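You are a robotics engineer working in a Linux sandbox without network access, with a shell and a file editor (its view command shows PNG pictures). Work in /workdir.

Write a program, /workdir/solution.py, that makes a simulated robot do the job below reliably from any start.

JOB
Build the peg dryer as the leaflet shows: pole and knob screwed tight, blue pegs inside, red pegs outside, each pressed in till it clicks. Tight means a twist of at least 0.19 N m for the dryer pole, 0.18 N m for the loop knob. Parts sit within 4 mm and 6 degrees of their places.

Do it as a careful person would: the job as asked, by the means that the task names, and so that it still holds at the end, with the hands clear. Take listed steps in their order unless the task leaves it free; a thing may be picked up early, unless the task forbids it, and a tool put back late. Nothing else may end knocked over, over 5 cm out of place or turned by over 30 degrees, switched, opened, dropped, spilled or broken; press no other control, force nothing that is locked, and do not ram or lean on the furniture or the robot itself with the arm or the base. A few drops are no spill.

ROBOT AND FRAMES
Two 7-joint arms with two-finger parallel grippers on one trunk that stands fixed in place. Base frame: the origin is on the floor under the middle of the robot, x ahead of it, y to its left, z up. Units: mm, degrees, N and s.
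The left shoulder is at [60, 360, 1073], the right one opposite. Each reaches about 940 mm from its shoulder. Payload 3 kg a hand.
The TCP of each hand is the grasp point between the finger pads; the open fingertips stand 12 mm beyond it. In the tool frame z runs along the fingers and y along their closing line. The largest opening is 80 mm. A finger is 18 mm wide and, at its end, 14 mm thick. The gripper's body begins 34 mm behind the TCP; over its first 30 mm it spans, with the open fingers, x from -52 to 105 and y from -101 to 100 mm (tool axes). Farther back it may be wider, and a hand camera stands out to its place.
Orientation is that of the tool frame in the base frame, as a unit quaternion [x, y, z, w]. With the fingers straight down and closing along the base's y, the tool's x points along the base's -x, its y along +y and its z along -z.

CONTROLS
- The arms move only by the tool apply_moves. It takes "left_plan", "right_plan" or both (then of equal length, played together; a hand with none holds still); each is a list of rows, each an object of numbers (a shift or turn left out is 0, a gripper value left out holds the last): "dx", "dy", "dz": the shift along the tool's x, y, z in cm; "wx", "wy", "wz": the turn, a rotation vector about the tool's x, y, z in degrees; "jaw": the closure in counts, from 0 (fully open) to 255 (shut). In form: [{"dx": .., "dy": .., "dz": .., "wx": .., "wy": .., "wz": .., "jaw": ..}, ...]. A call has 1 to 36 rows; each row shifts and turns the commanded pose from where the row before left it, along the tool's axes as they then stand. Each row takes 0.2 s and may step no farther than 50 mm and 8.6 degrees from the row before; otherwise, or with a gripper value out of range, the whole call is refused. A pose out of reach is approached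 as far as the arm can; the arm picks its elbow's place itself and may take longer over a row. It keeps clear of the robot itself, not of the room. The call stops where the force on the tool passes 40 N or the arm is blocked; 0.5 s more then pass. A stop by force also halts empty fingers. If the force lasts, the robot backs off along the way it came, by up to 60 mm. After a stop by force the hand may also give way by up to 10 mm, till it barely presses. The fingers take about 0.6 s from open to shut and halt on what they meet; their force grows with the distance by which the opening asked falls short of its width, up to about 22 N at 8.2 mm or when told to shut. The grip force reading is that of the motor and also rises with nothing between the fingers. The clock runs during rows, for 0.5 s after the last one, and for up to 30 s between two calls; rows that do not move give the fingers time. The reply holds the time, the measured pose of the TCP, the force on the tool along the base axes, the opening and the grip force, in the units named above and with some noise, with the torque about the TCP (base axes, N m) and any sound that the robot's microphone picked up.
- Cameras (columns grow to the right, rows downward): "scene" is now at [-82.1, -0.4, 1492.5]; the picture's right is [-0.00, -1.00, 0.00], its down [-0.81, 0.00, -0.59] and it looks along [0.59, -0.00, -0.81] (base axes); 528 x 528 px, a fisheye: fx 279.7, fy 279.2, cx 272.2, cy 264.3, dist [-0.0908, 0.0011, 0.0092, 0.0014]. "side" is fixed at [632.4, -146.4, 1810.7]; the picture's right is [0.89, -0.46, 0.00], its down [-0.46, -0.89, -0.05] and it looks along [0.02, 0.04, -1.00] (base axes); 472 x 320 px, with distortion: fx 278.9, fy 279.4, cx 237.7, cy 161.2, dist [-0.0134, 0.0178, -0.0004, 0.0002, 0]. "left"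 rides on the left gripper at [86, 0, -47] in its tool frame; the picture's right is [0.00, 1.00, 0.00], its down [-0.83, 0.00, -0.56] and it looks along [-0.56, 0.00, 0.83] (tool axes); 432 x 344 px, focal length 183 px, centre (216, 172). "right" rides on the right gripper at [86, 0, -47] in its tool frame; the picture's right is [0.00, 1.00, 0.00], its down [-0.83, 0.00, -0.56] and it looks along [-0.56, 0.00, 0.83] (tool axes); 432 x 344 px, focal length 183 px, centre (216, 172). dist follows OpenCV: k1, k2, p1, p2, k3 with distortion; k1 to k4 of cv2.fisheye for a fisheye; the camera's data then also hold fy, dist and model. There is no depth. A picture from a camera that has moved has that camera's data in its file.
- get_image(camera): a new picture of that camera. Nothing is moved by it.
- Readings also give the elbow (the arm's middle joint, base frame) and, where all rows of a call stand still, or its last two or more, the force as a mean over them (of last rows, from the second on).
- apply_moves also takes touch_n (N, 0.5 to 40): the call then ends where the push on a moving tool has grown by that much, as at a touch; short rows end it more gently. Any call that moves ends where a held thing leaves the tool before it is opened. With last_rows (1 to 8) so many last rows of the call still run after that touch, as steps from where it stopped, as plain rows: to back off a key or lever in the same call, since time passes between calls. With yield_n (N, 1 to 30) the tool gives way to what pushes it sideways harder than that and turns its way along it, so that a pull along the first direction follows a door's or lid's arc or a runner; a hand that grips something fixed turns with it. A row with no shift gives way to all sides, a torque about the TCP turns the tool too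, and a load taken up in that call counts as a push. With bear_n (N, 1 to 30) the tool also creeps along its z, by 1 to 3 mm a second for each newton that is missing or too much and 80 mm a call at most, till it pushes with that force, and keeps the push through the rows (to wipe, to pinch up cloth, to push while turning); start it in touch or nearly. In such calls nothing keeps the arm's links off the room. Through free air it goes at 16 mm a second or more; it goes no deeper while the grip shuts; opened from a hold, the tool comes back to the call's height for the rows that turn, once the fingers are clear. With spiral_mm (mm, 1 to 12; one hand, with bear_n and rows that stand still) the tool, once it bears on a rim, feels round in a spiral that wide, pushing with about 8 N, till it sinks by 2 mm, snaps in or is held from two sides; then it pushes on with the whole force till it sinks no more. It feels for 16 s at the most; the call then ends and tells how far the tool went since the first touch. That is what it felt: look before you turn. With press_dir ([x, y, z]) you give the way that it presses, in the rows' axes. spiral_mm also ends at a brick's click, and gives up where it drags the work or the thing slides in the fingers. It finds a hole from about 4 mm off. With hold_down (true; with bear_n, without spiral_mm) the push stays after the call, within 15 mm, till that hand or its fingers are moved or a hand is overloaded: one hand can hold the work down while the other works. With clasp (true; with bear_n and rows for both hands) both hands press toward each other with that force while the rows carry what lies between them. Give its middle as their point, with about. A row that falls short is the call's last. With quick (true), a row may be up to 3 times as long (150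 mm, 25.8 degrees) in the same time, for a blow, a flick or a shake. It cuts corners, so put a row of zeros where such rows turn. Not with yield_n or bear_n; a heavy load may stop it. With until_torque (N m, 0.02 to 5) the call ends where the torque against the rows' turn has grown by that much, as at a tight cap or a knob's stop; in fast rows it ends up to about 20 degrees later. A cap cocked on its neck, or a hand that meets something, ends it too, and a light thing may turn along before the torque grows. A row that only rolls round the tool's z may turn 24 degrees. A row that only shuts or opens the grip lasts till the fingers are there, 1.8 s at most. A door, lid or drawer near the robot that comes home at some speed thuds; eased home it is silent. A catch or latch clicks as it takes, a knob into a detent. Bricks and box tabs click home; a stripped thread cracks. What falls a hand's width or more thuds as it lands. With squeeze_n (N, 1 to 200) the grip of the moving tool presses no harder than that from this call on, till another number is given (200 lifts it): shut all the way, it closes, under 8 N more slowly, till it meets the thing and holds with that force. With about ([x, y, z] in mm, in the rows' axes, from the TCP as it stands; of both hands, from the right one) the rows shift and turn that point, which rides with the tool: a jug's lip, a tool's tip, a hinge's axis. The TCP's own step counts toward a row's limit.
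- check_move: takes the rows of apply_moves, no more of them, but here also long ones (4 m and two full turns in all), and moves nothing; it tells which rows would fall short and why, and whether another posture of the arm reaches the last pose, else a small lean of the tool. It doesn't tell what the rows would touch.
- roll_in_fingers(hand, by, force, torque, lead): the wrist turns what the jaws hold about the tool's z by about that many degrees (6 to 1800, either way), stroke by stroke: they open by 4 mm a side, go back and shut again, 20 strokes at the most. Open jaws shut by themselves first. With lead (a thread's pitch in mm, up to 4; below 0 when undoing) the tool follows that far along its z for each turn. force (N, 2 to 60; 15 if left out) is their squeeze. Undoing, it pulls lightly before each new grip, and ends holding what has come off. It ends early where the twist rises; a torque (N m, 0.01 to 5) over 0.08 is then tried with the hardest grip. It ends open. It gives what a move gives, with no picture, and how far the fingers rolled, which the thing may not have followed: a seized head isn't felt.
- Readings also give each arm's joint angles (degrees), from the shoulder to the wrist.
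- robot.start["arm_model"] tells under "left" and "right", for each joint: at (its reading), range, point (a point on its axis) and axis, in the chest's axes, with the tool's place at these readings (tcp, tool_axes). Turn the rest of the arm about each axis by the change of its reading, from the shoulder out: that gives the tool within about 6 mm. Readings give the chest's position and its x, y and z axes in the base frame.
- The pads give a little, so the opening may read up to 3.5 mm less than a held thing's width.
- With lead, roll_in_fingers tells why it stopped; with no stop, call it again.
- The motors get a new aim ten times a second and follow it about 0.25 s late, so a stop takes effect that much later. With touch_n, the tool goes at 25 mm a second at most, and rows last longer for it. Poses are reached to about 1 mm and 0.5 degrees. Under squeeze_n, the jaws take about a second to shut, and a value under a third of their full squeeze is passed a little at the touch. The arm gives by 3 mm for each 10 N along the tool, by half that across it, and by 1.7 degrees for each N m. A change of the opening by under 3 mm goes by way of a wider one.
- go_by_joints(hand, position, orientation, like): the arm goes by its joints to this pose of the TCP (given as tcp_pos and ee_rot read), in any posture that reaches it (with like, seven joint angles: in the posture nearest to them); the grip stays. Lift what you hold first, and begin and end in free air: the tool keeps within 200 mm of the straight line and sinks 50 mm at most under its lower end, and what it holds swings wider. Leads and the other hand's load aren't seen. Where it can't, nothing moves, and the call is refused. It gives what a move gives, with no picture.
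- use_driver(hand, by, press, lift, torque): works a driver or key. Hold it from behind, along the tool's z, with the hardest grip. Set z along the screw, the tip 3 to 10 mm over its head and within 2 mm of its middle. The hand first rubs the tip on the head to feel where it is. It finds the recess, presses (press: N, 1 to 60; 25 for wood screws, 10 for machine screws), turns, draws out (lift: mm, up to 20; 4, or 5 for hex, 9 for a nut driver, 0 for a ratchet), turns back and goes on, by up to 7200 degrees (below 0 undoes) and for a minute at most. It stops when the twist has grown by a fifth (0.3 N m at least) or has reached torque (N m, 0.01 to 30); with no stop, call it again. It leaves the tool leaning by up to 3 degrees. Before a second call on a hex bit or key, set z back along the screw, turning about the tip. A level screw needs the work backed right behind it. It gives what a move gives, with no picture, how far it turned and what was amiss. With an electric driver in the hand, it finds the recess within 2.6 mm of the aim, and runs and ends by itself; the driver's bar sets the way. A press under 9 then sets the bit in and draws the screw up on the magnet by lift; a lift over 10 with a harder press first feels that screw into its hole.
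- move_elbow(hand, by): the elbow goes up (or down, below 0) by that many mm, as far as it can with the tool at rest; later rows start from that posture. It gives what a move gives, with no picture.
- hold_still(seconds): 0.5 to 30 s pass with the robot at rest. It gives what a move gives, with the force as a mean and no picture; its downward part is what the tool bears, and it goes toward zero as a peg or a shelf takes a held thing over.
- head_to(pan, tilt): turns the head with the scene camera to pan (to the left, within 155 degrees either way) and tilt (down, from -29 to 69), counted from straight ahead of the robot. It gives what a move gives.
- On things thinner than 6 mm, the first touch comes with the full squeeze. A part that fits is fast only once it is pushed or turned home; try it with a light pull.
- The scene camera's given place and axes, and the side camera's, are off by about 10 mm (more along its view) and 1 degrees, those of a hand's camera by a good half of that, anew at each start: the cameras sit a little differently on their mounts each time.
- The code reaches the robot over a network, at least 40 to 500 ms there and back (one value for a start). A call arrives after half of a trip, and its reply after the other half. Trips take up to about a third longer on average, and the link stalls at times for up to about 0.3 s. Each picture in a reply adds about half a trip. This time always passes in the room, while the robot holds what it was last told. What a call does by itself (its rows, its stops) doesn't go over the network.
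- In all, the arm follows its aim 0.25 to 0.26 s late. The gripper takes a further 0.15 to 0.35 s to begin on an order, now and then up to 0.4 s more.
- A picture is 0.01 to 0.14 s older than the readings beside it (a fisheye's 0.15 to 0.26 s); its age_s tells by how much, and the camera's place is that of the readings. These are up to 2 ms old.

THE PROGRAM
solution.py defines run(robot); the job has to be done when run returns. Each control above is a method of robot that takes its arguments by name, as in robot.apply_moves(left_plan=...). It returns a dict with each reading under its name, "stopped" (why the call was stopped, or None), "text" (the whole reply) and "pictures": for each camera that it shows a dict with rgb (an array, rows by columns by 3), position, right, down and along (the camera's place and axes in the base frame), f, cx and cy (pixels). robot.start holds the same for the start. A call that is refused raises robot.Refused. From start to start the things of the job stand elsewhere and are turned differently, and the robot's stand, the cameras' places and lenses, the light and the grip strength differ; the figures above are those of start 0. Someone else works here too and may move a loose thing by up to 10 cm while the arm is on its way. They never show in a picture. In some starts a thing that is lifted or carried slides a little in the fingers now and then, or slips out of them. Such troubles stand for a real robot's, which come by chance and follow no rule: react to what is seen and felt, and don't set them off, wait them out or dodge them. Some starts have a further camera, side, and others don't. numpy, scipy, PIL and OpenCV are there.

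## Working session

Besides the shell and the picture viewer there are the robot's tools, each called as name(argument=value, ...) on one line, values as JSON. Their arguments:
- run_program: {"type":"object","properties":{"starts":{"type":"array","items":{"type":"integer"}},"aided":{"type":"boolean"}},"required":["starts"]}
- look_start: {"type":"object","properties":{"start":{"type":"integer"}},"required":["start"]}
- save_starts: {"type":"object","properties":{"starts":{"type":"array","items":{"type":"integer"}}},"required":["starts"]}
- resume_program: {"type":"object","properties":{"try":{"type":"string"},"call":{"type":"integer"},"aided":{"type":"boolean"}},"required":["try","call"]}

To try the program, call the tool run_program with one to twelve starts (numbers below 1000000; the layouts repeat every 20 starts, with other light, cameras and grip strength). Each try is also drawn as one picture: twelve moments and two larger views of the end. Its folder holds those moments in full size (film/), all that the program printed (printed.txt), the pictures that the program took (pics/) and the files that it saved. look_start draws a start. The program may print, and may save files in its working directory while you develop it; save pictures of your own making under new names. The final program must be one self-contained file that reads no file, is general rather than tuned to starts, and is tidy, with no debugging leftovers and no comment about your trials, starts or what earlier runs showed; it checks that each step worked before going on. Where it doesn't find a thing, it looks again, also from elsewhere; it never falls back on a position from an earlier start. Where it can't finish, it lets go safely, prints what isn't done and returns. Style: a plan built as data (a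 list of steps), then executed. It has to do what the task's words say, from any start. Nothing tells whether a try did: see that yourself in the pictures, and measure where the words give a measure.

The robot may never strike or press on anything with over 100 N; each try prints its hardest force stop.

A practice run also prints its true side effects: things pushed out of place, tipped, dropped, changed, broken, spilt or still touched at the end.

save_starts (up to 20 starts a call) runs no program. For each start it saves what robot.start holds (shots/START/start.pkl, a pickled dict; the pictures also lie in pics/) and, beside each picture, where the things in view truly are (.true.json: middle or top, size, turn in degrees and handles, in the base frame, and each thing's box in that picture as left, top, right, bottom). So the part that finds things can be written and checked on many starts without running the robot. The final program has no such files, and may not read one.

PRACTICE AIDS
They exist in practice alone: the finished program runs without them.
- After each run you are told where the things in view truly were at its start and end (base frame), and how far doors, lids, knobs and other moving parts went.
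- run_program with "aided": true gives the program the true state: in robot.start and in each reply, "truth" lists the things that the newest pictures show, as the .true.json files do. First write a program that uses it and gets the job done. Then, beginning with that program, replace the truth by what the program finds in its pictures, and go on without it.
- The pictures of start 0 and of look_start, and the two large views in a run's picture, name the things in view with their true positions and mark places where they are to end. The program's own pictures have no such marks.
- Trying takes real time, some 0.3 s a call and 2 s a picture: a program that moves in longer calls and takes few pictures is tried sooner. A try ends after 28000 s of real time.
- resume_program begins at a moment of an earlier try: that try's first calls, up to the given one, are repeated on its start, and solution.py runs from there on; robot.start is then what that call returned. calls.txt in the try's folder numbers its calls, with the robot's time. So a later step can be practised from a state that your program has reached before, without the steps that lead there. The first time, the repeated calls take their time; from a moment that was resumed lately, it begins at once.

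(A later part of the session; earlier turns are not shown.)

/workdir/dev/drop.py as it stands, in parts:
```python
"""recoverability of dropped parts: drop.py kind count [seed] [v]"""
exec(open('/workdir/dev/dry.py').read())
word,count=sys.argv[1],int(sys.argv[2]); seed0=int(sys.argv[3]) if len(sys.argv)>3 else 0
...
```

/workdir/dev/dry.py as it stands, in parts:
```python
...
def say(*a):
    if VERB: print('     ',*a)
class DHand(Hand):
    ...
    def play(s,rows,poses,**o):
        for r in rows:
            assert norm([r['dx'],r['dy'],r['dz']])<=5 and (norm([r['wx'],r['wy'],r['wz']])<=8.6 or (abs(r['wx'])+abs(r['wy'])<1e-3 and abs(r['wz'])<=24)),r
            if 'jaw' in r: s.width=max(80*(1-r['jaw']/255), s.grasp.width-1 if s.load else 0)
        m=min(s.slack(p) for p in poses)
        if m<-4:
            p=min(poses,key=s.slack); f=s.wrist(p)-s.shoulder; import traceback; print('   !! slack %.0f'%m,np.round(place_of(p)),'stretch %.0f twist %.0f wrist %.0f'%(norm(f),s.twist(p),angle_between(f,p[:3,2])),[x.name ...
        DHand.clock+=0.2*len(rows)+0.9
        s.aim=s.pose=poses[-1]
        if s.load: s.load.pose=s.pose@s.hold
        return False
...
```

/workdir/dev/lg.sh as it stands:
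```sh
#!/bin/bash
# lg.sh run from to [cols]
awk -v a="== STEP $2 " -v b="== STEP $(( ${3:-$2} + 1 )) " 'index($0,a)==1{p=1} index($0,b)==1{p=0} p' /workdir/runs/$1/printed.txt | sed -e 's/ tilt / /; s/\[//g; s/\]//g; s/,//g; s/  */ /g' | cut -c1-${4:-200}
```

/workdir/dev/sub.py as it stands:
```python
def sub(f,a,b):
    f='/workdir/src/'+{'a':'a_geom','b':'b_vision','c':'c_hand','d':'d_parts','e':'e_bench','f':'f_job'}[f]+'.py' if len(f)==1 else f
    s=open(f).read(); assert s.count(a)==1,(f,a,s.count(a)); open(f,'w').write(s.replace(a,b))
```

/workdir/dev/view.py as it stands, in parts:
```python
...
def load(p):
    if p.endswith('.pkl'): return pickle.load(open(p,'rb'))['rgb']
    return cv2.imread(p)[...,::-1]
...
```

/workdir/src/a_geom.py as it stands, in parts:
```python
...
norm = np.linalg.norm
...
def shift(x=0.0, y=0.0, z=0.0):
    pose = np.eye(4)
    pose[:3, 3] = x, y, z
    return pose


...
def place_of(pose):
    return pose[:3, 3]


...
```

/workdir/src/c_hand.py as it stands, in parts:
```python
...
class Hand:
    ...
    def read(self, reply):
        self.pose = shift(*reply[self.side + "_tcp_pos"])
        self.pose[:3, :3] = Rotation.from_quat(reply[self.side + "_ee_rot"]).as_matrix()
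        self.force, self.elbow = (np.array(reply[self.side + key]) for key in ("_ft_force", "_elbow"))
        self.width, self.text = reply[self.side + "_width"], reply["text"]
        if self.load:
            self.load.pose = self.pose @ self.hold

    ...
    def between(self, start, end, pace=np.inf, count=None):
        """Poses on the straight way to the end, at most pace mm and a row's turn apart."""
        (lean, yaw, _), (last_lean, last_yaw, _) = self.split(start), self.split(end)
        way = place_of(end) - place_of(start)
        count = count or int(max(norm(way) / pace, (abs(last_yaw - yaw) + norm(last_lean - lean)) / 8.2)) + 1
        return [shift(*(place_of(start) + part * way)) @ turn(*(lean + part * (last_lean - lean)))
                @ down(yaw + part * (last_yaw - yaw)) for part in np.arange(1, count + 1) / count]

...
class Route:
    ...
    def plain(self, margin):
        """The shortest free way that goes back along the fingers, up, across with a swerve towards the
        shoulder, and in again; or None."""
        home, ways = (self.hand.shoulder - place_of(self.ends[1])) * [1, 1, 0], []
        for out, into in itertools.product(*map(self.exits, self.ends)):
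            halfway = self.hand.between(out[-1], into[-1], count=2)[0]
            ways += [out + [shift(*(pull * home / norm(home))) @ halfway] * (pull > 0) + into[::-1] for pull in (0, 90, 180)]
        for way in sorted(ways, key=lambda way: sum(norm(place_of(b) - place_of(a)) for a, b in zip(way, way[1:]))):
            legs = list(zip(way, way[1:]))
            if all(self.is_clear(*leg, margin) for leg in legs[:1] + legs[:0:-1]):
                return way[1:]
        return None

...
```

View /workdir/runs/022_start10/film.png

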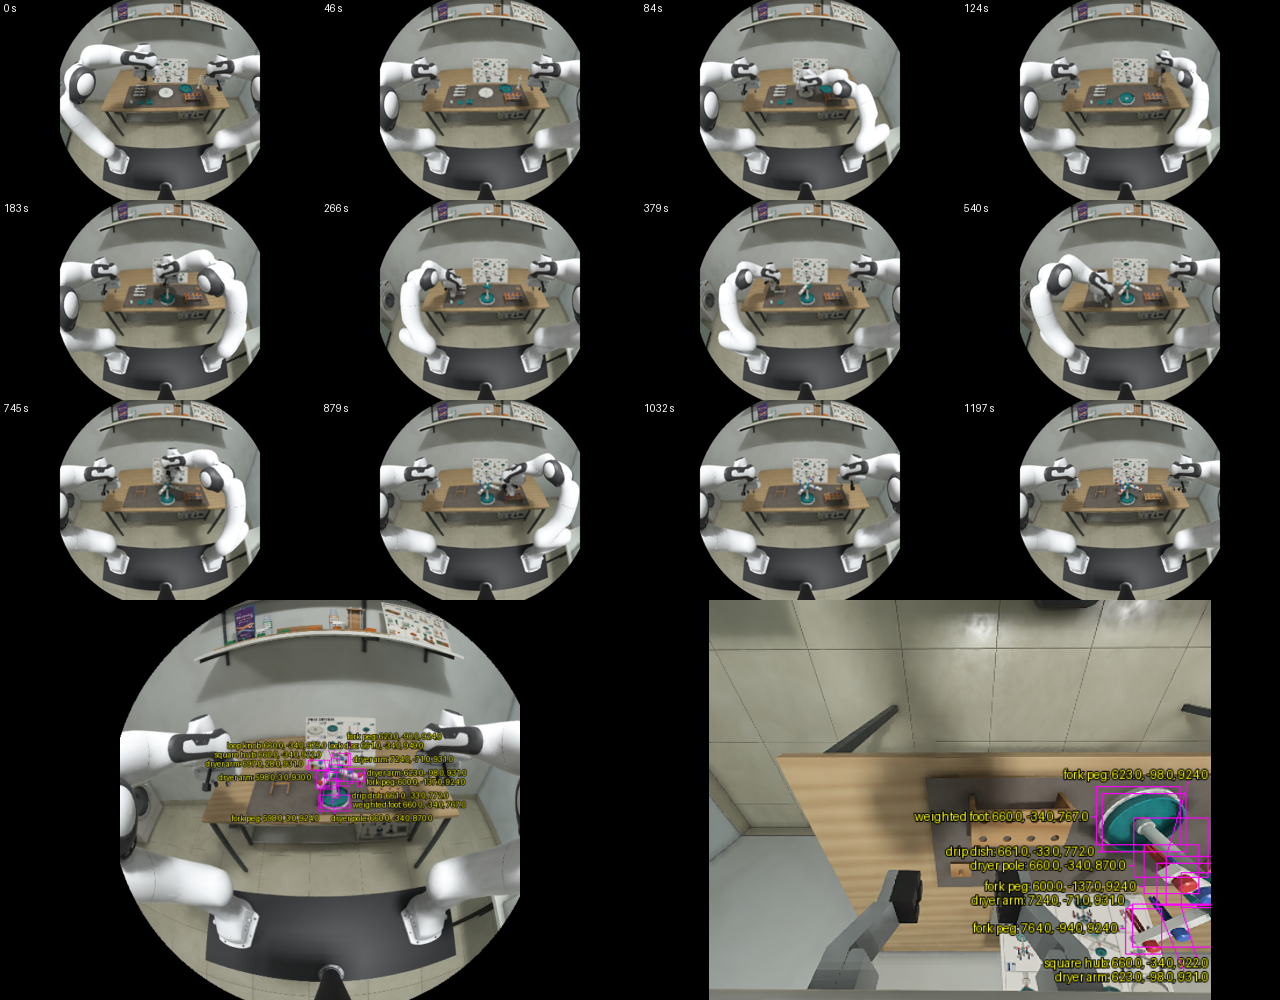

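```bash
cd /workdir; f() { dev/lg.sh $1 $2 $2 200 | grep -v ' look ' | grep -v 'polish ' | grep -v ' dryer ' | uniq | cut -c1-165; }; f 022_start11 9; f 022_start10 19; f 022_start11 15
```

```text
== STEP 9 put the hub on (call 110 t 236 cpu 25)
 #111 t242 L25 541.4 169.8 1029.2 yaw 0 8.1 F -0.4 0.3 0.1 T -0.01 0.01 0.0 w 79.8 q7 22 sw -3 
 #113 t244 L6 541.6 338.8 1025.9 yaw 0 8.0 F -0.2 0.8 -0.2 T -0.01 -0.02 0.01 w 79.8 q7 0 sw -2 
 search hub 6.7s '1.00@66693759' '0.98@66096769' '0.66@65194776' '0.66@65195776' '0.65@66493759' '0.61@64696786' '0.61@66890759'
 #115 t254 L10 661.7 89.1 841.0 yaw 41 0.2 F 0.8 0.2 0.1 T -0.01 -0.01 -0.02 w 79.8 q7 74 sw 11 
 #117 t258 L15 636.8 105.0 867.7 yaw -24 5.1 F 0.0 -0.3 0.0 T -0.02 0.0 0.0 w 79.8 q7 15 sw 15 
 #119 t261 L12 666.3 119.9 841.4 yaw -89 15.3 F 0.9 -0.3 -0.8 T 0.0 0.03 -0.01 w 79.8 q7 -56 sw 34 
 #121 t263 LELBOW 666.3 119.3 841.7 yaw -89 15.0 F 0.5 0.4 -1.0 T 0.01 -0.01 0.0 w 79.8 q7 -79 sw 8 >> left hand out of reach approached as far as the arm can: row 1
 #122 t267 L14 704.0 101.3 896.1 yaw -169 0.2 F -0.4 0.5 0.3 T -0.02 -0.01 0.01 w 79.8 q7 -137 sw 16 
 search hub 6.3s '0.95@66694759' '0.44@66494769' '0.37@64891776' '0.37@666110776' '0.36@666110776' '0.36@66494759' '0.35@64894776'
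 identify 9.8s missing 0 hub 666. 94. 760. 0
 plan 0.1s hub 666. 94. 760. 0 left cost 0 width 56 yaw -89 lean 0
 #124 t280 L12 665.4 93.1 835.4 yaw -89 0.4 F 0.0 0.6 0.6 T 0.03 -0.02 -0.01 w 72.0 q7 -61 sw 5 
 locate hub moved 0.33 scores 1.0 1.0 any 0.96 supports 0.93 0.93 666.3 93.77 748.58 1.72 (est-true 0.3 -0.2 -0.4 0)
 #126 t284 L15 666.4 93.4 774.2 yaw -88 0.3 F -0.2 -0.3 -0.4 T -0.03 -0.02 -0.01 w 72.0 q7 -60 sw 5 
 locate hub moved 0.37 scores 1.0 1.0 any 0.93 supports 0.77 0.77 666.19 93.7 748.24 1.4 (est-true 0.1 -0.3 -0.8 0)
 #128 t286 L5 666.2 92.9 784.8 yaw -88 0.3 F -0.1 0.3 -0.2 T -0.01 0.02 0.01 w 55.6 q7 -60 sw 5 
 #129 t290 L15 659.5 -30.3 1019.8 yaw -117 0.1 F -0.2 0.6 -0.8 T -0.01 0.01 0.04 w 55.6 q7 -79 sw 9 
 load True scores 0.93 0.94 supports 0.97 0.98 -1.32 0.78 0.01 hold-anchor -0.83 -0.04 0.4 0.12 0.07 0.17 (est-true 0.4 -0.4 -0.7 0) 0.3s
 #131 t294 L31 TOUCH 662.2 -29.0 976.2 yaw -117 0.1 F -1.4 0.5 0.4 T 0.01 0.03 -0.01 w 55.6 q7 -79 sw 10 
 #132 t299 L21 TOUCH 661.0 -28.3 936.4 yaw -117 0.3 F -1.1 -0.7 -0.8 T -0.03 0.02 0.01 w 55.6 q7 -78 sw 10 
 lowered hub off -0.43 -0.41 -0.44
 #133 t302 L8 662.4 -29.0 995.8 yaw -117 0.3 F 0.5 -0.1 0.6 T 0.01 -0.01 -0.01 w 71.8 q7 -79 sw 11 
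 seated hub 0.0 score 0.93 0. 0. 0. 0. 0. 0. (est-true 0.2 -0.7 -0.7 0)
done: put the hub on
== STEP 19 press in the blue peg on arm 1 (call 319 t 721 cpu 133)
 plan 0.1s blue peg 664. -268. 790. 0 right cost 0 width 20 yaw 135 lean 0
 #320 t725 RELBOW 679.5 -35.1 1056.5 yaw 174 0.3 F -0.1 0.2 0.4 T -0.01 -0.02 0.04 w 79.8 q7 -143 sw -7 >> right hand out of reach approached as far as the arm can: 
 #321 t727 R9 664.8 -268.9 886.7 yaw 135 0.3 F 0.6 0.7 -0.3 T 0.01 -0.01 -0.01 w 36.3 q7 -126 sw -1 
 locate blue peg moved 0.34 scores 0.97 0.97 any 0.88 supports 0.82 0.82 664.42 -268.44 756.94 -0. (est-true -0.6 44.6 -0.1 0)
 #323 t731 R15 665.1 -267.8 829.0 yaw 135 0.4 F 0.6 -0.6 -0.4 T 0.03 0.0 0.01 w 36.3 q7 -127 sw 0 
 locate blue peg moved 0.37 scores 0.98 0.98 any 0.9 supports 0.9 0.9 664.12 -268.24 756.87 -0. (est-true -0.9 44.8 -0.1 0)
 #325 t734 R10 664.3 -267.5 896.5 yaw 135 0.4 F 0.7 0.4 -1.0 T 0.0 0.02 0.0 w 18.0 q7 -127 sw 1 
 #326 t737 R12 724.2 -69.9 1043.0 yaw 134 0.1 F -0.7 0.4 -0.3 T 0.01 0.04 0.0 w 18.0 q7 -110 sw -3 
 load True scores 0.88 0.88 supports 0.86 0.91 -1.24 -0.32 1.59 hold-anchor -0.43 0.16 -0.59 -0.24 0.85 -0. (est-true -0. 0.2 -0.5 0) 0.3s
 #328 t743 R31 TOUCH 724.1 -70.6 974.0 yaw 134 0.6 F 0.6 -0.3 0.5 T 0.04 0.01 -0.01 w 18.0 q7 -110 sw -1 
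 #329 t745 R12 TOUCH 723.9 -70.1 974.2 yaw 134 0.6 F 0.8 -0.3 0.7 T -0.05 -0.03 -0.02 w 18.0 q7 -110 sw -1 
 #330 t747 R12 TOUCH 724.5 -70.5 974.2 yaw 134 0.6 F -0.5 -0.8 0.3 T 0.01 0.0 -0.03 w 18.0 q7 -110 sw -1 
 #331 t748 R12 TOUCH 724.0 -70.6 974.0 yaw 134 0.6 F -0.3 0.1 0.4 T -0.01 -0.01 0.0 w 18.0 q7 -110 sw -1 
 #332 t750 R12 TOUCH 723.9 -70.1 974.2 yaw 134 0.6 F -0.1 -0.4 -0.2 T 0.01 0.0 -0.03 w 18.0 q7 -110 sw -1 
 #333 t752 R12 TOUCH 722.8 -69.5 975.0 yaw 134 0.5 F -0.2 -0.1 0.6 T -0.02 0.03 0.0 w 18.0 q7 -110 sw -3 
 #334 t753 R12 TOUCH 725.2 -71.6 974.0 yaw 135 1.1 F -0.1 0.2 -0.1 T -0.01 0.02 0.01 w 18.0 q7 -111 sw -3 
 #335 t755 R12 TOUCH 722.5 -71.4 974.7 yaw 135 1.0 F 0.2 -0.4 -0.2 T 0.0 0.0 0.0 w 18.0 q7 -110 sw -3 
 #336 t757 R12 TOUCH 725.6 -71.4 974.2 yaw 134 1.0 F -0.2 0.5 0.0 T -0.04 0.03 0.01 w 18.0 q7 -110 sw -3 
 #337 t758 R12 TOUCH 724.5 -70.0 974.3 yaw 134 0.8 F -0.7 -3.1 1.1 T -0.05 0.02 0.01 w 18.0 q7 -110 sw -2 
 #338 t761 R12 TOUCH 723.9 -71.7 962.1 yaw 135 0.9 F 1.1 1.3 -0.4 T -0.04 0.01 0.03 w 18.0 q7 -110 sw -3 >> heard: snap
 lowered blue peg off -0.05 0.39 -0.47
 #339 t763 R7 723.7 -71.7 1023.7 yaw 135 0.9 F 0.4 0.5 -0.3 T -0.02 0.0 0.0 w 36.2 q7 -110 sw -3 
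done: press in the blue peg on arm 1
== STEP 15 start the knob on its thread (call 220 t 499 cpu 77)
 plan 0.2s knob 635. 328. 770. 0 left cost 0 width 30 yaw -60 lean 0
 #221 t507 L19 635.0 327.8 824.8 yaw -60 0.1 F 0.1 -0.4 -0.1 T -0.04 0.0 0.03 w 45.9 q7 -54 sw 3 
 locate knob moved 0.41 scores 1.0 1.0 any 0.94 supports 0.98 0.98 634.79 328.15 748.48 90.28 (est-true -0.2 0.1 -0.1 0)
 #223 t511 L16 634.9 327.6 763.4 yaw -60 0.0 F 1.1 0.0 0.1 T -0.01 -0.01 0.01 w 45.9 q7 -53 sw 4 
 locate knob moved 0.22 scores 0.57 0.57 any 0.82 supports 0.88 0.89 634.68 328.33 748.43 90.9 (est-true -0.3 0.3 -0.1 0)
 #225 t513 L5 635.5 327.8 774.1 yaw -59 0.0 F 0.1 0.0 -0.2 T 0.03 0.0 -0.01 w 28.8 q7 -53 sw 3 
!!!! INJECTED DROP knob row 8 at 572.43 198.71 905.53
 #226 t516 L11 584.1 172.8 918.8 yaw 7 0.1 F -0.3 -1.0 -0.6 T -0.06 0.02 0.01 w 41.6 q7 27 sw -0 >> heard: thud
 #227 t518 L1 583.9 172.4 918.8 yaw 7 0.1 F 0.0 -0.5 0.3 T -0.01 0.0 -0.01 w 0.0 q7 26 sw -1 
start the knob on its thread: the part slipped out of the fingers
 #228 t521 L9 582.7 172.6 956.6 yaw 7 0.1 F 0.1 0.1 -0.4 T -0.03 0.05 0.01 w 14.0 q7 26 sw 0 
 #229 t523 L7 642.7 -33.3 1026.1 yaw 12 0.3 F 0.7 0.0 -0.4 T -0.03 0.02 0.01 w 79.9 q7 47 sw 2 
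 #231 t527 L15 651.1 10.4 1020.5 yaw -78 9.8 F 0.0 -0.2 -0.1 T 0.01 -0.01 0.03 w 79.9 q7 -48 sw 8 
 #233 t531 L16 680.6 -28.5 1024.8 yaw -178 0.1 F -0.5 -1.5 0.5 T 0.02 0.02 0.0 w 79.9 q7 -136 sw 23 
 #235 t538 L25 538.4 169.3 1027.3 yaw 0 8.0 F 0.3 0.4 0.3 T 0.0 -0.01 -0.01 w 79.9 q7 24 sw -1 
 #237 t540 L6 541.7 341.6 1029.4 yaw 0 8.0 F 0.0 0.6 -0.1 T 0.01 0.0 0.01 w 79.9 q7 2 sw -0 
 search knob 53.3s '0.91@541245763' '0.80@541244763' '0.69@618-39953' '0.69@664-152763' '0.65@64376953' '0.63@699-3953' '0.57@63578953'
 #239 t573 L10 536.4 242.1 848.7 yaw 51 0.3 F -0.4 0.1 -0.3 T 0.01 -0.01 0.03 w 79.9 q7 68 sw 2 
 #241 t576 L11 530.0 247.6 847.2 yaw -13 5.0 F 0.4 0.0 0.6 T -0.01 0.01 0.01 w 79.9 q7 7 sw 4 
 #243 t580 L12 535.4 270.1 844.3 yaw -78 15.0 F 0.5 -0.7 -0.2 T -0.03 -0.01 -0.02 w 79.9 q7 -78 sw 13 
 #245 t583 L14 544.8 247.0 848.2 yaw -158 0.3 F -0.3 1.0 0.2 T 0.01 -0.03 -0.03 w 79.9 q7 -124 sw 17 
 search knob 8.0s '0.55@542246763' '0.54@538246763' '0.54@541245763' '0.52@539245769' '0.52@537246763' '0.50@540245769' '0.49@540245769'
 identify 11.5s missing 0 knob 543. 244. 755. 86
 plan 1.0s knob 543. 244. 755. 86 left cost 12 width 30 yaw -180 lean 26
 #247 t597 LELBOW 544.8 246.9 848.2 yaw -158 0.1 F 0.8 0.5 -0.4 T -0.02 0.0 0.03 w 79.9 q7 -130 sw 13 >> left hand out of reach approached as far as the arm can: row
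 #248 t599 L8 525.9 243.5 810.0 yaw -180 25.5 F -0.6 0.4 1.0 T -0.01 0.0 -0.02 w 45.9 q7 -56 sw 7 
 locate knob moved 0.09 scores 0.51 0.51 any 0.9 supports 0.79 0.79 564.14 244.07 753.12 -52.99 (est-true 0.8 0.1 -0.3 86)
 #250 t603 L15 552.3 244.4 756.3 yaw -180 25.9 F 0.8 1.1 -0.1 T -0.02 -0.04 0.02 w 45.9 q7 -50 sw 10 
 locate knob moved 0.23 scores -0.28 0.28 any 0.66 supports 0.79 0.34 564.34 243.98 753.18 -53.51 (est-true 1. 0.2 -0.2 86)
 #252 t606 L5 552.2 244.1 765.9 yaw -180 25.9 F -0.1 0.9 -0.4 T 0.01 0.02 -0.04 w 28.4 q7 -52 sw 9 
 resting place 0.3s knob 701. 461. 784. 30 lean 30
 #253 t610 L12 710.3 462.7 809.4 yaw -173 29.7 F 0.7 0.2 0.6 T -0.02 -0.02 0.02 w 28.4 q7 -172 sw 28 
 load True scores 0.9 0.89 supports 0.75 0.87 0.88 -1.12 0.98 SLID hold-anchor 0. -0. 0. -0. -0. -0. (est-true 0.1 0.2 -0.1 31) 0.2s
 #255 t614 L21 TOUCH 705.6 462.5 757.2 yaw -173 30.9 F 0.2 -0.4 -0.8 T 0.02 -0.01 -0.02 w 28.4 q7 -171 sw 28 
 lowered knob off -0.65 1. -18.99
 #256 t617 L8 735.8 464.0 808.5 yaw -173 30.9 F -1.2 0.8 -0.1 T -0.02 -0.06 0.04 w 46.4 q7 -175 sw 34 
 #257 t625 L36 705.1 459.5 854.7 yaw 74 0.1 F -0.2 0.0 0.7 T -0.01 0.01 0.01 w 80.1 q7 58 sw -10 
 #259 t628 L11 694.8 461.7 853.4 yaw 9 4.8 F 0.0 0.4 -0.4 T 0.0 0.01 0.02 w 80.1 q7 -1 sw -1 
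 #261 t631 L12 690.8 484.6 849.6 yaw -56 15.1 F 1.1 -0.1 0.2 T 0.02 -0.01 0.01 w 80.1 q7 -76 sw 11 
 #263 t635 L14 710.0 466.2 854.4 yaw -136 0.1 F -0.3 0.2 0.5 T -0.01 -0.01 -0.01 w 80.1 q7 -131 sw 18 
 search knob 8.0s '0.56@710463769' '0.52@711464769' '0.50@712465769' '0.48@710463769' '0.46@710463769' '0.43@707452763' '0.43@719457763'
 identify 11.4s missing 0 knob 712. 463. 761. 0
 plan 0.2s knob 712. 463. 761. 0 left cost 0 width 30 yaw -34 lean 0
 #265 t651 L15 712.2 464.0 813.2 yaw -34 0.6 F -0.4 0.4 -0.7 T -0.01 0.04 0.0 w 46.0 q7 -39 sw 6 
 locate knob moved 0.14 scores 1.0 1.0 any 0.91 supports 0.92 0.94 712.27 463.29 739.23 117.39 (est-true 0.2 0.4 -0.3 0)
 #267 t655 L15 713.2 464.4 753.7 yaw -33 0.5 F 0.2 -0.5 0.2 T 0.03 0.0 -0.01 w 46.0 q7 -37 sw 6 
 locate knob moved 0.20 scores 0.71 0.71 any 0.82 supports 0.88 0.87 712.4 463.14 739.25 117.23 (est-true 0.3 0.3 -0.3 0)
 #269 t657 L5 711.7 464.1 764.1 yaw -33 0.6 F 0.6 -0.4 0.3 T 0.01 0.03 0.0 w 28.6 q7 -38 sw 7 
 #270 t662 L22 663.4 -29.0 1004.8 yaw 60 0.1 F 0.2 -0.1 -0.5 T -0.02 -0.01 0.02 w 28.6 q7 93 sw 1 
 load True scores 0.83 0.82 supports 0.9 0.9 0.36 0.1 -0.09 hold-anchor 0.22 -0.07 0.16 -0.1 0.11 0.16 (est-true 0.2 -0.3 -0.3 0) 0.2s
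 #272 t666 L19 TOUCH 661.0 -28.7 975.3 yaw 60 0.4 F 0.3 0.4 1.1 T -0.02 0.02 0.02 w 28.6 q7 94 sw 0 
 lowered knob off 0.08 -0. 7.47
 #273 t674 L36 660.7 -29.0 974.2 yaw 156 0.4 F -2.9 0.1 -3.1 T 0.0 -0.04 -0.04 w 28.6 q7 -156 sw 31 
 #274 t675 L7 TOUCH 660.6 -29.1 974.2 yaw 156 0.4 F -0.1 0.5 -0.2 T 0.03 0.04 -0.06 w 28.6 q7 -156 sw 31 
 #275 t676 L1 660.7 -29.1 974.2 yaw 156 0.4 F -3.0 1.1 0.3 T 0.01 0.04 -0.02 w 28.6 q7 -156 sw 31 
 #276 t678 L7 660.0 -28.7 1035.0 yaw 155 0.4 F -0.1 0.0 -0.5 T 0.03 0.02 0.01 w 46.5 q7 -158 sw 31 
 seated knob 7.5 score 0.68 0. 0. 7.5 0. 0. 0. (est-true 0.2 0.3 -1. 0)
done: start the knob on its thread
```

```bash
cd /workdir; cat > /tmp/p.py <<'EOF'
exec(open('/workdir/dev/sub.py').read())
sub('c','''        """The shortest free way that goes back along the fingers, up, across with a swerve towards the
        shoulder, and in again; or None."""
        home, ways = (self.hand.shoulder - place_of(self.ends[1])) * [1, 1, 0], []
        for out, into in itertools.product(*map(self.exits, self.ends)):
            halfway = self.hand.between(out[-1], into[-1], count=2)[0]
            ways += [out + [shift(*(pull * home / norm(home))) @ halfway] * (pull > 0) + into[::-1] for pull in (0, 90, 180)]
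        for way in sorted(ways, key=lambda way: sum(norm(place_of(b) - place_of(a)) for a, b in zip(way, way[1:]))):
            legs = list(zip(way, way[1:]))
''','''        """The shortest free way that goes back along the fingers, up, across and in again; or None.
        It swerves towards the shoulder only if it must, since that takes a load near the table's edge."""
        home, ways = (self.hand.shoulder - place_of(self.ends[1])) * [1, 1, 0], []
        for out, into, pull in itertools.product(*map(self.exits, self.ends), (0, 45, 90, 180)):
            swerve = shift(*(pull * home / norm(home))) @ self.hand.between(out[-1], into[-1], count=2)[0]
            way = out + [swerve] * (pull > 0) + into[::-1]
            length = sum(norm(place_of(b) - place_of(a)) for a, b in zip(way, way[1:]))
            ways.append((length + pull * (10 if self.hand.load else 0), way))
        for _, way in sorted(ways, key=lambda option: option[0]):
            legs = list(zip(way, way[1:]))
''')
sub('/workdir/dev/dry.py',"        DHand.clock+=0.2*len(rows)+0.9\n","        DHand.clock+=0.2*len(rows)+0.9\n        if s.load and len(rows)>8 and not o: say('carry',s.load.kind,'min x %.0f max z %.0f'%(min(p[0,3] for p in poses),max(p[2,3] for p in poses)))\n")
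EOF
python3 /tmp/p.py; python3 dev/dry.py 3 | grep -E 'carry|layout'; python3 dev/drop.py arm 1 26 v | cut -c1-150 | head -30;  python3 dev/drop.py peg 1 4 v | cut -c1-150 | tail -12
```

```text
      carry foot min x 660 max z 801
      carry dish min x 660 max z 836
      carry dish min x 660 max z 826
      carry pole min x 660 max z 979
      carry pole min x 660 max z 979
      carry pole min x 660 max z 940
      carry hub min x 625 max z 1029
      carry hub min x 660 max z 1019
      carry arm min x 692 max z 1000
      carry arm min x 692 max z 990
      carry arm min x 628 max z 990
      carry arm min x 628 max z 990
      carry arm min x 676 max z 990
      carry arm min x 676 max z 990
      carry arm min x 820 max z 823
      carry arm min x 644 max z 1020
      carry arm min x 644 max z 990
      carry disc min x 628 max z 1006
      carry disc min x 660 max z 1006
      carry knob min x 631 max z 1018
      carry knob min x 660 max z 1008
      carry knob min x 660 max z 969
      carry blue peg min x 650 max z 896
      carry blue peg min x 650 max z 1049
      carry blue peg min x 725 max z 1039
      carry blue peg min x 605 max z 896
      carry blue peg min x 595 max z 1049
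      carry blue peg min x 595 max z 1039
      carry blue peg min x 603 max z 896
      carry blue peg min x 603 max z 1099
      carry blue peg min x 693 max z 1039
      carry blue peg min x 602 max z 896
      carry blue peg min x 602 max z 1069
      carry blue peg min x 627 max z 1039
      carry red peg min x 651 max z 886
      carry red peg min x 651 max z 1049
      carry red peg min x 766 max z 1039
      carry red peg min x 606 max z 896
      carry red peg min x 554 max z 1046
      carry red peg min x 554 max z 1039
      carry red peg min x 648 max z 898
      carry red peg min x 648 max z 1101
      carry red peg min x 714 max z 1041
      carry red peg min x 647 max z 896
      carry red peg min x 606 max z 1049
      carry red peg min x 606 max z 1039
layout 3 True set-downs 1 clock 922 cpu 13
      carry dryer to [660. -50.]
      carry dryer to [660. -50.]
      carry dryer to [660. -50.]
      carry dryer to [660. -50.]
      carry dryer to [660. -50.]
      carry dryer to [660. -50.]
      carry dryer to [660. -50.]
      carry dryer to [660. -50.]
   TROUBLE 13 put arm 4 in the arm can't be gripped so that it goes in ['go', 'install', 'fetch']
FAIL seed 26 step 13 rest 1 at [812. 179.] lev 0 r 259 yaw -173 moves 0 carries 8 cpu 6
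arm 0 of 1
      seat: lean 0 twist 40 slack 65 cost 0
24 press in the red peg on arm 2 cpu 0.7 clock 27
      pick right red peg [ 677. -366.  789.] tilt 0 lean 15 twist 81 slack 61 cost 12+0 lift 70
      carry red peg min x 677 max z 898
      carry red peg min x 677 max z 1101
      carry red peg min x 714 max z 1041
      seat: lean 15 twist 18 slack 36 cost 0
25 press in the red peg on arm 3 cpu 0.9 clock 28
      carry dryer to [780.  90.]
   TROUBLE 26 press in the red peg on arm 4 no red peg is to be seen where it can be gripped ['go', 'install', 'fetch']
FAIL seed 4 step 24 rest 2 at [593. -94.] lev 0 r 93 yaw 136 moves 0 carries 1 cpu 18
peg 0 of 1
```

```bash
cd /workdir && ls && wc -l src/*.py && cat src/a_geom.py
```

```text
dev
pics
runs
shots
solution.py
src
src_v1
src_v2
src_v3
start0
  319 src/a_geom.py
  318 src/b_vision.py
  321 src/c_hand.py
  132 src/d_parts.py
  344 src/e_bench.py
  513 src/f_job.py
 1947 total
"""Builds the peg dryer with two arms.

Every part is a small solid model.  The hand cameras find the parts by their outlines and
measure them by their edges; each part is then gripped, measured in the fingers, carried
over its place and seated by touch.  PLAN, at the end, lists the steps.
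"""
import contextlib
import copy
import functools
import itertools
import re
from collections import namedtuple

import cv2
import numpy as np
from scipy.spatial.transform import Rotation

inv = np.linalg.inv
norm = np.linalg.norm


class Trouble(Exception):
    """Something did not go as planned; the step is tried again from what is known now."""


# ----------------------------------------------------------------------------------------
# Poses: 4 x 4 matrices, in mm and degrees

def shift(x=0.0, y=0.0, z=0.0):
    pose = np.eye(4)
    pose[:3, 3] = x, y, z
    return pose


def turn(x=0.0, y=0.0, z=0.0):
    pose = np.eye(4)
    pose[:3, :3] = cv2.Rodrigues(np.radians([x, y, z]))[0]
    return pose


def down(yaw, pitch=0.0):
    """Fingers down, the camera looking along yaw; pitch swings the fingertips that way."""
    return turn(z=yaw) @ turn(y=180 - pitch)


def about(frame, motion):
    """A motion given in the frame's axes, as a motion in the base frame."""
    return frame @ motion @ inv(frame)


def moved(pose, points):
    return points @ np.swapaxes(pose[..., :3, :3], -1, -2) + pose[..., None, :3, 3]


def place_of(pose):
    return pose[:3, 3]


def rotvec(pose):
    return Rotation.from_matrix(pose[:3, :3]).as_rotvec(degrees=True)


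def yaw_of(pose):
    return np.degrees(np.arctan2(pose[1, 0] - pose[0, 1], pose[0, 0] + pose[1, 1]))


def angle_between(a, b):
    return np.degrees(np.arccos(np.clip(a @ b / norm(a) / norm(b), -1, 1)))


def separation(a, b):
    """How far apart two poses are, in mm, with a degree counting for about three."""
    return norm((a - b)[:3] * [130, 130, 130, 1])


def tilt_of(pose):
    return np.degrees(np.arccos(np.clip(pose[2, 2], -1, 1)))


def lean_of(tool):
    return 180 - tilt_of(tool)


def wrap(angle, period=360.0):
    return (angle + period / 2) % period - period / 2


def steps(reach, step):
    count = int(round(reach / step))
    return np.arange(-count, count + 1) * step


def grid(x=(0,), y=(0,), z=(0,), wx=(0,), wy=(0,), wz=(0,)):
    """All combinations of the given shifts and turns, one a row."""
    return np.stack(np.meshgrid(x, y, z, wx, wy, wz), -1).reshape(-1, 6).astype(float)


def spins(period):
    """The turns about z that leave a thing of that period the same; 0 stands for a round thing."""
    return [turn(z=angle) for angle in range(0, 360, period or 15)]


def motions(rows):
    stack = np.tile(np.eye(4), (len(rows), 1, 1))
    stack[:, :3, :3] = Rotation.from_rotvec(rows[:, 3:], degrees=True).as_matrix()
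    stack[:, :3, 3] = rows[:, :3]
    return stack


# ----------------------------------------------------------------------------------------
# Solid models.  Edge samples are rows of a point and the edge's direction there.

SPACING = 2.5
SKIN = 0.25


def line(a, b):
    a, b = np.array(a, float), np.array(b, float)
    count = max(1, int(norm(b - a) / SPACING))
    along = (np.arange(count)[:, None] + 1) / (count + 1)
    return np.hstack([a + along * (b - a), np.tile((b - a) / norm(b - a), (count, 1))])


def ring(radius, z):
    angle = np.linspace(0, 2 * np.pi, max(20, int(2 * np.pi * radius / SPACING)), endpoint=False)
    c, s = np.cos(angle), np.sin(angle)
    return np.c_[radius * c, radius * s, z + 0 * c, -s, c, 0 * c]


def slab(low, high, eye, rays):
    a, b = (low - eye) / (rays + 1e-9), (high - eye) / (rays + 1e-9)
    return np.minimum(a, b), np.maximum(a, b)


class Solid:
    """A convex solid in its own frame, with holes right through it."""

    def __init__(self, at, holes):
        self.at = np.eye(4) if at is None else at
        self.back = inv(self.at)
        self.holes = holes

    def crossing(self, eye, rays, grow):
        """Where the rays from the eye enter and leave, in ray lengths."""
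        return self.span(moved(self.back, eye[None])[0], rays @ self.at[:3, :3], grow)

    def hides(self, eye, rays, filled):
        enter, leave = self.crossing(eye, rays, -SKIN)
        leave = leave if filled else np.minimum(leave, 1)
        hidden = (enter > 0) & (enter < leave)
        for hole in () if filled else self.holes:
            first, last = hole.crossing(eye, rays, SKIN)
            hidden &= (first > enter) | (last < leave)
        return hidden

    def distance(self, points):
        outside = self.outside(moved(self.back, points))
        for hole in self.holes:
            within = -hole.outside(moved(hole.back, points))[..., :-1].max(-1)
            outside[..., 0] = np.maximum(outside[..., 0], within)
        return norm(np.maximum(outside, 0), axis=-1) + np.minimum(outside.max(-1), 0)

    def edges(self, eye=None):
        rows = self.corners
        if eye is not None:
            rows = np.vstack([rows, *self.flanks(moved(self.back, eye[None])[0])])
        rows = np.hstack([moved(self.at, rows[:, :3]), rows[:, 3:] @ self.at[:3, :3].T])
        return np.vstack([rows] + [hole.edges() for hole in self.holes])


class Block(Solid):
    def __init__(self, x, y, z, at=None, holes=()):
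        super().__init__(at, holes)
        self.low, self.high = np.array([x, y, z], float).T
        pairs = itertools.combinations(np.array(list(itertools.product(x, y, z))), 2)
        self.corners = np.vstack([line(a, b) for a, b in pairs if np.count_nonzero(a != b) == 1])

    def span(self, eye, rays, grow):
        enter, leave = slab(self.low - grow, self.high + grow, eye, rays)
        return enter.max(1), leave.min(1)

    def outside(self, points):
        return np.maximum(self.low - points, points - self.high)

    def flanks(self, eye):
        return []


class Rod(Solid):
    """A cylinder along z, or a cone where the lower radius is given.  Rims are the ends that show as edges."""

    def __init__(self, radius, z, lower=None, at=None, holes=(), rims=(0, 1)):
        super().__init__(at, holes)
        self.z, self.radii = z, (lower or radius, radius)
        self.corners = np.vstack([np.zeros((0, 6))] + [ring(self.radii[end], z[end]) for end in rims])

    def span(self, eye, rays, grow):
        enter, leave = slab(self.z[0] - grow, self.z[1] + grow, eye[2], rays[:, 2])
        square = (rays[:, :2] ** 2).sum(1) + 1e-9
        middle = -(rays[:, :2] @ eye[:2]) / square
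        half = middle ** 2 - (eye[:2] @ eye[:2] - (min(self.radii) + grow) ** 2) / square
        half = np.sign(half) * np.sqrt(np.abs(half))
        return np.maximum(enter, middle - half), np.minimum(leave, middle + half)

    def outside(self, points):
        x, y, z = np.moveaxis(points, -1, 0)
        return np.stack([np.hypot(x, y) - max(self.radii), np.maximum(self.z[0] - z, z - self.z[1])], -1)

    def flanks(self, eye):
        """The two lines along which the sight grazes the mantle."""
        slope = (self.radii[1] - self.radii[0]) / (self.z[1] - self.z[0])
        cosine = (self.radii[0] + slope * (eye[2] - self.z[0])) / (norm(eye[:2]) + 1e-9)
        if abs(cosine) >= 1:
            return []
        angles = np.arctan2(eye[1], eye[0]) + np.arccos(cosine) * np.array([-1, 1])
        return [line(*[(r * np.cos(a), r * np.sin(a), h) for r, h in zip(self.radii, self.z)]) for a in angles]


def box(x, y, z, **more):
    """A block centred on the z axis."""
    return Block((-x / 2, x / 2), (-y / 2, y / 2), z, **more)


def tube(radius, bore, z):
    return Rod(radius, z, holes=[Rod(bore, z)])


class Shape:
    """Solids, the colour that shows them, and the turn after which they look the same (0: any)."""

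    def __init__(self, solids, colour=None, period=0):
        self.solids, self.colour, self.period = solids, colour, period
        self.points = np.vstack([solid.edges(eye)[:, :3] for solid in solids for eye in np.eye(3)[:2] * 1e3])
        self.points = self.points[np.unique(np.round(self.points / 3), axis=0, return_index=True)[1]]
        rims = [solid.edges(np.full(3, 1e3))[:, :3] for solid in solids]
        self.core = np.vstack([(rim[::3] + rim.mean(0)) / 2 for rim in rims])
        self.middle = (self.points.min(0) + self.points.max(0)) / 2
        self.radius = norm(self.points - self.middle, axis=1).max()
        self.height = self.points[:, 2].max()


class Body:
    def __init__(self, kind, pose, shape=None):
        self.kind, self.pose, self.shape = kind, pose, shape or SHAPES[kind]

    @property
    def middle(self):
        return moved(self.pose, self.shape.middle[None])[0]

    @property
    def points(self):
        return moved(self.pose, self.shape.points)

    def copy(self, pose=None):
        return Body(self.kind, self.pose if pose is None else pose, self.shape)

    def hides(self, eye, points, filled=False):
        """Which points lie behind the body, or with filled, anywhere within its outline."""
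        local = moved(inv(self.pose), np.vstack([eye, points]))
        eye, rays = local[0], local[1:] - local[0]
        hidden = np.zeros(len(rays), bool)
        near = norm(np.cross(self.shape.middle - eye, rays), axis=1) < self.shape.radius * norm(rays, axis=1)
        if near.any():
            hidden[near] = np.any([solid.hides(eye, rays[near], filled) for solid in self.shape.solids], 0)
        return hidden

    def distance(self, points):
        local = moved(inv(self.pose), points)
        return np.min([solid.distance(local) for solid in self.shape.solids], 0)

    def near(self, others, reach=0):
        """Those of the others that may be within reach of the body."""
        middle, reach = self.middle, self.shape.radius + reach
        return [other for other in others if other is not self and norm(other.middle - middle) < reach + other.shape.radius]

    def clearance(self, others, most=30):
        """The distance to the nearest of the others, up to most; negative where they overlap."""
        points = self.points
        return min([most] + [min(other.distance(points).min(), self.distance(other.points).min())
                             for other in self.near(others, most)])


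PEG = [Rod(6, (0, 7), lower=3.2, rims=[0]), Rod(6, (7, 42), rims=[]), Rod(6.9, (41.7, 54)), Rod(10, (54, 64.3)),
       Rod(8.5, (64.3, 66), lower=10, rims=[1])]
SOCKETS = [box(10.8, 10.8, (0, 22), at=turn(z=a) @ shift(18)) for a in (0, 90, 180, 270)]
LOOP = [Rod(3, (-4, 4), at=shift(z=27) @ turn(y=a) @ shift(12.2), rims=[]) for a in range(-216, 37, 36)]
SHAPES = {
    "foot": Shape([Rod(76, (0.8, 12.4)), Rod(13.8, (14, 20.5)), Rod(4.8, (21.8, 35.4))], "white"),
    "dish": Shape([tube(69.9, 66.4, (0.5, 17.8)), tube(66.4, 14.8, (1.5, 3))], "teal"),
    "pole": Shape([Rod(15.9, (0.8, 14.6)), Rod(11, (16, 134)), Rod(18, (137, 139.8)), Rod(5.9, (140, 180.5)),
                   Rod(3.7, (181.5, 196.5))], "white"),
    "hub": Shape([box(56, 56, (0, 22), holes=SOCKETS + [Rod(6.5, (0, 22))])], "teal", 90),
    "arm": Shape([Block((-6, 116), (-11, 11), (17, 29), holes=[Rod(7.4, (17, 29), at=shift(x)) for x in (55, 101)]),
                  box(10, 10, (0, 17))], "white", 360),
    "disc": Shape([tube(26.8, 6.5, (0.6, 8.5))], "teal"),
    "knob": Shape([Rod(15.1, (0.8, 17.8))] + LOOP, "white", 180),
    "blue peg": Shape(PEG, "blue"),
    "red peg": Shape(PEG, "red"),
}

# The hand in the tool frame.
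PALM = Shape([box(52, 202, (-64, -34)), box(64, 206, (-104, -64)), Block((-52, -26), (-18, 18), (-80, -40)),
              Block((32, 106), (-14, 14), (-84, -34)), Rod(48, (-270, -104))])
FINGER = [((-9.5, 9.5), (0, 14.5), (-6, 12)), ((-10, 10), (4, 19), (-18, -6)), ((-11, 11), (4, 25), (-34, -18))]


@functools.lru_cache(None)
def finger_shape(width):
    return Shape([Block(*spans, side @ shift(y=width / 2)) for side in spins(180) for spans in FINGER])


def fingers_at(tool, width):
    return Body("gripper", tool, finger_shape(round(width)))


def palm_at(tool):
    return Body("gripper", tool, PALM)
```

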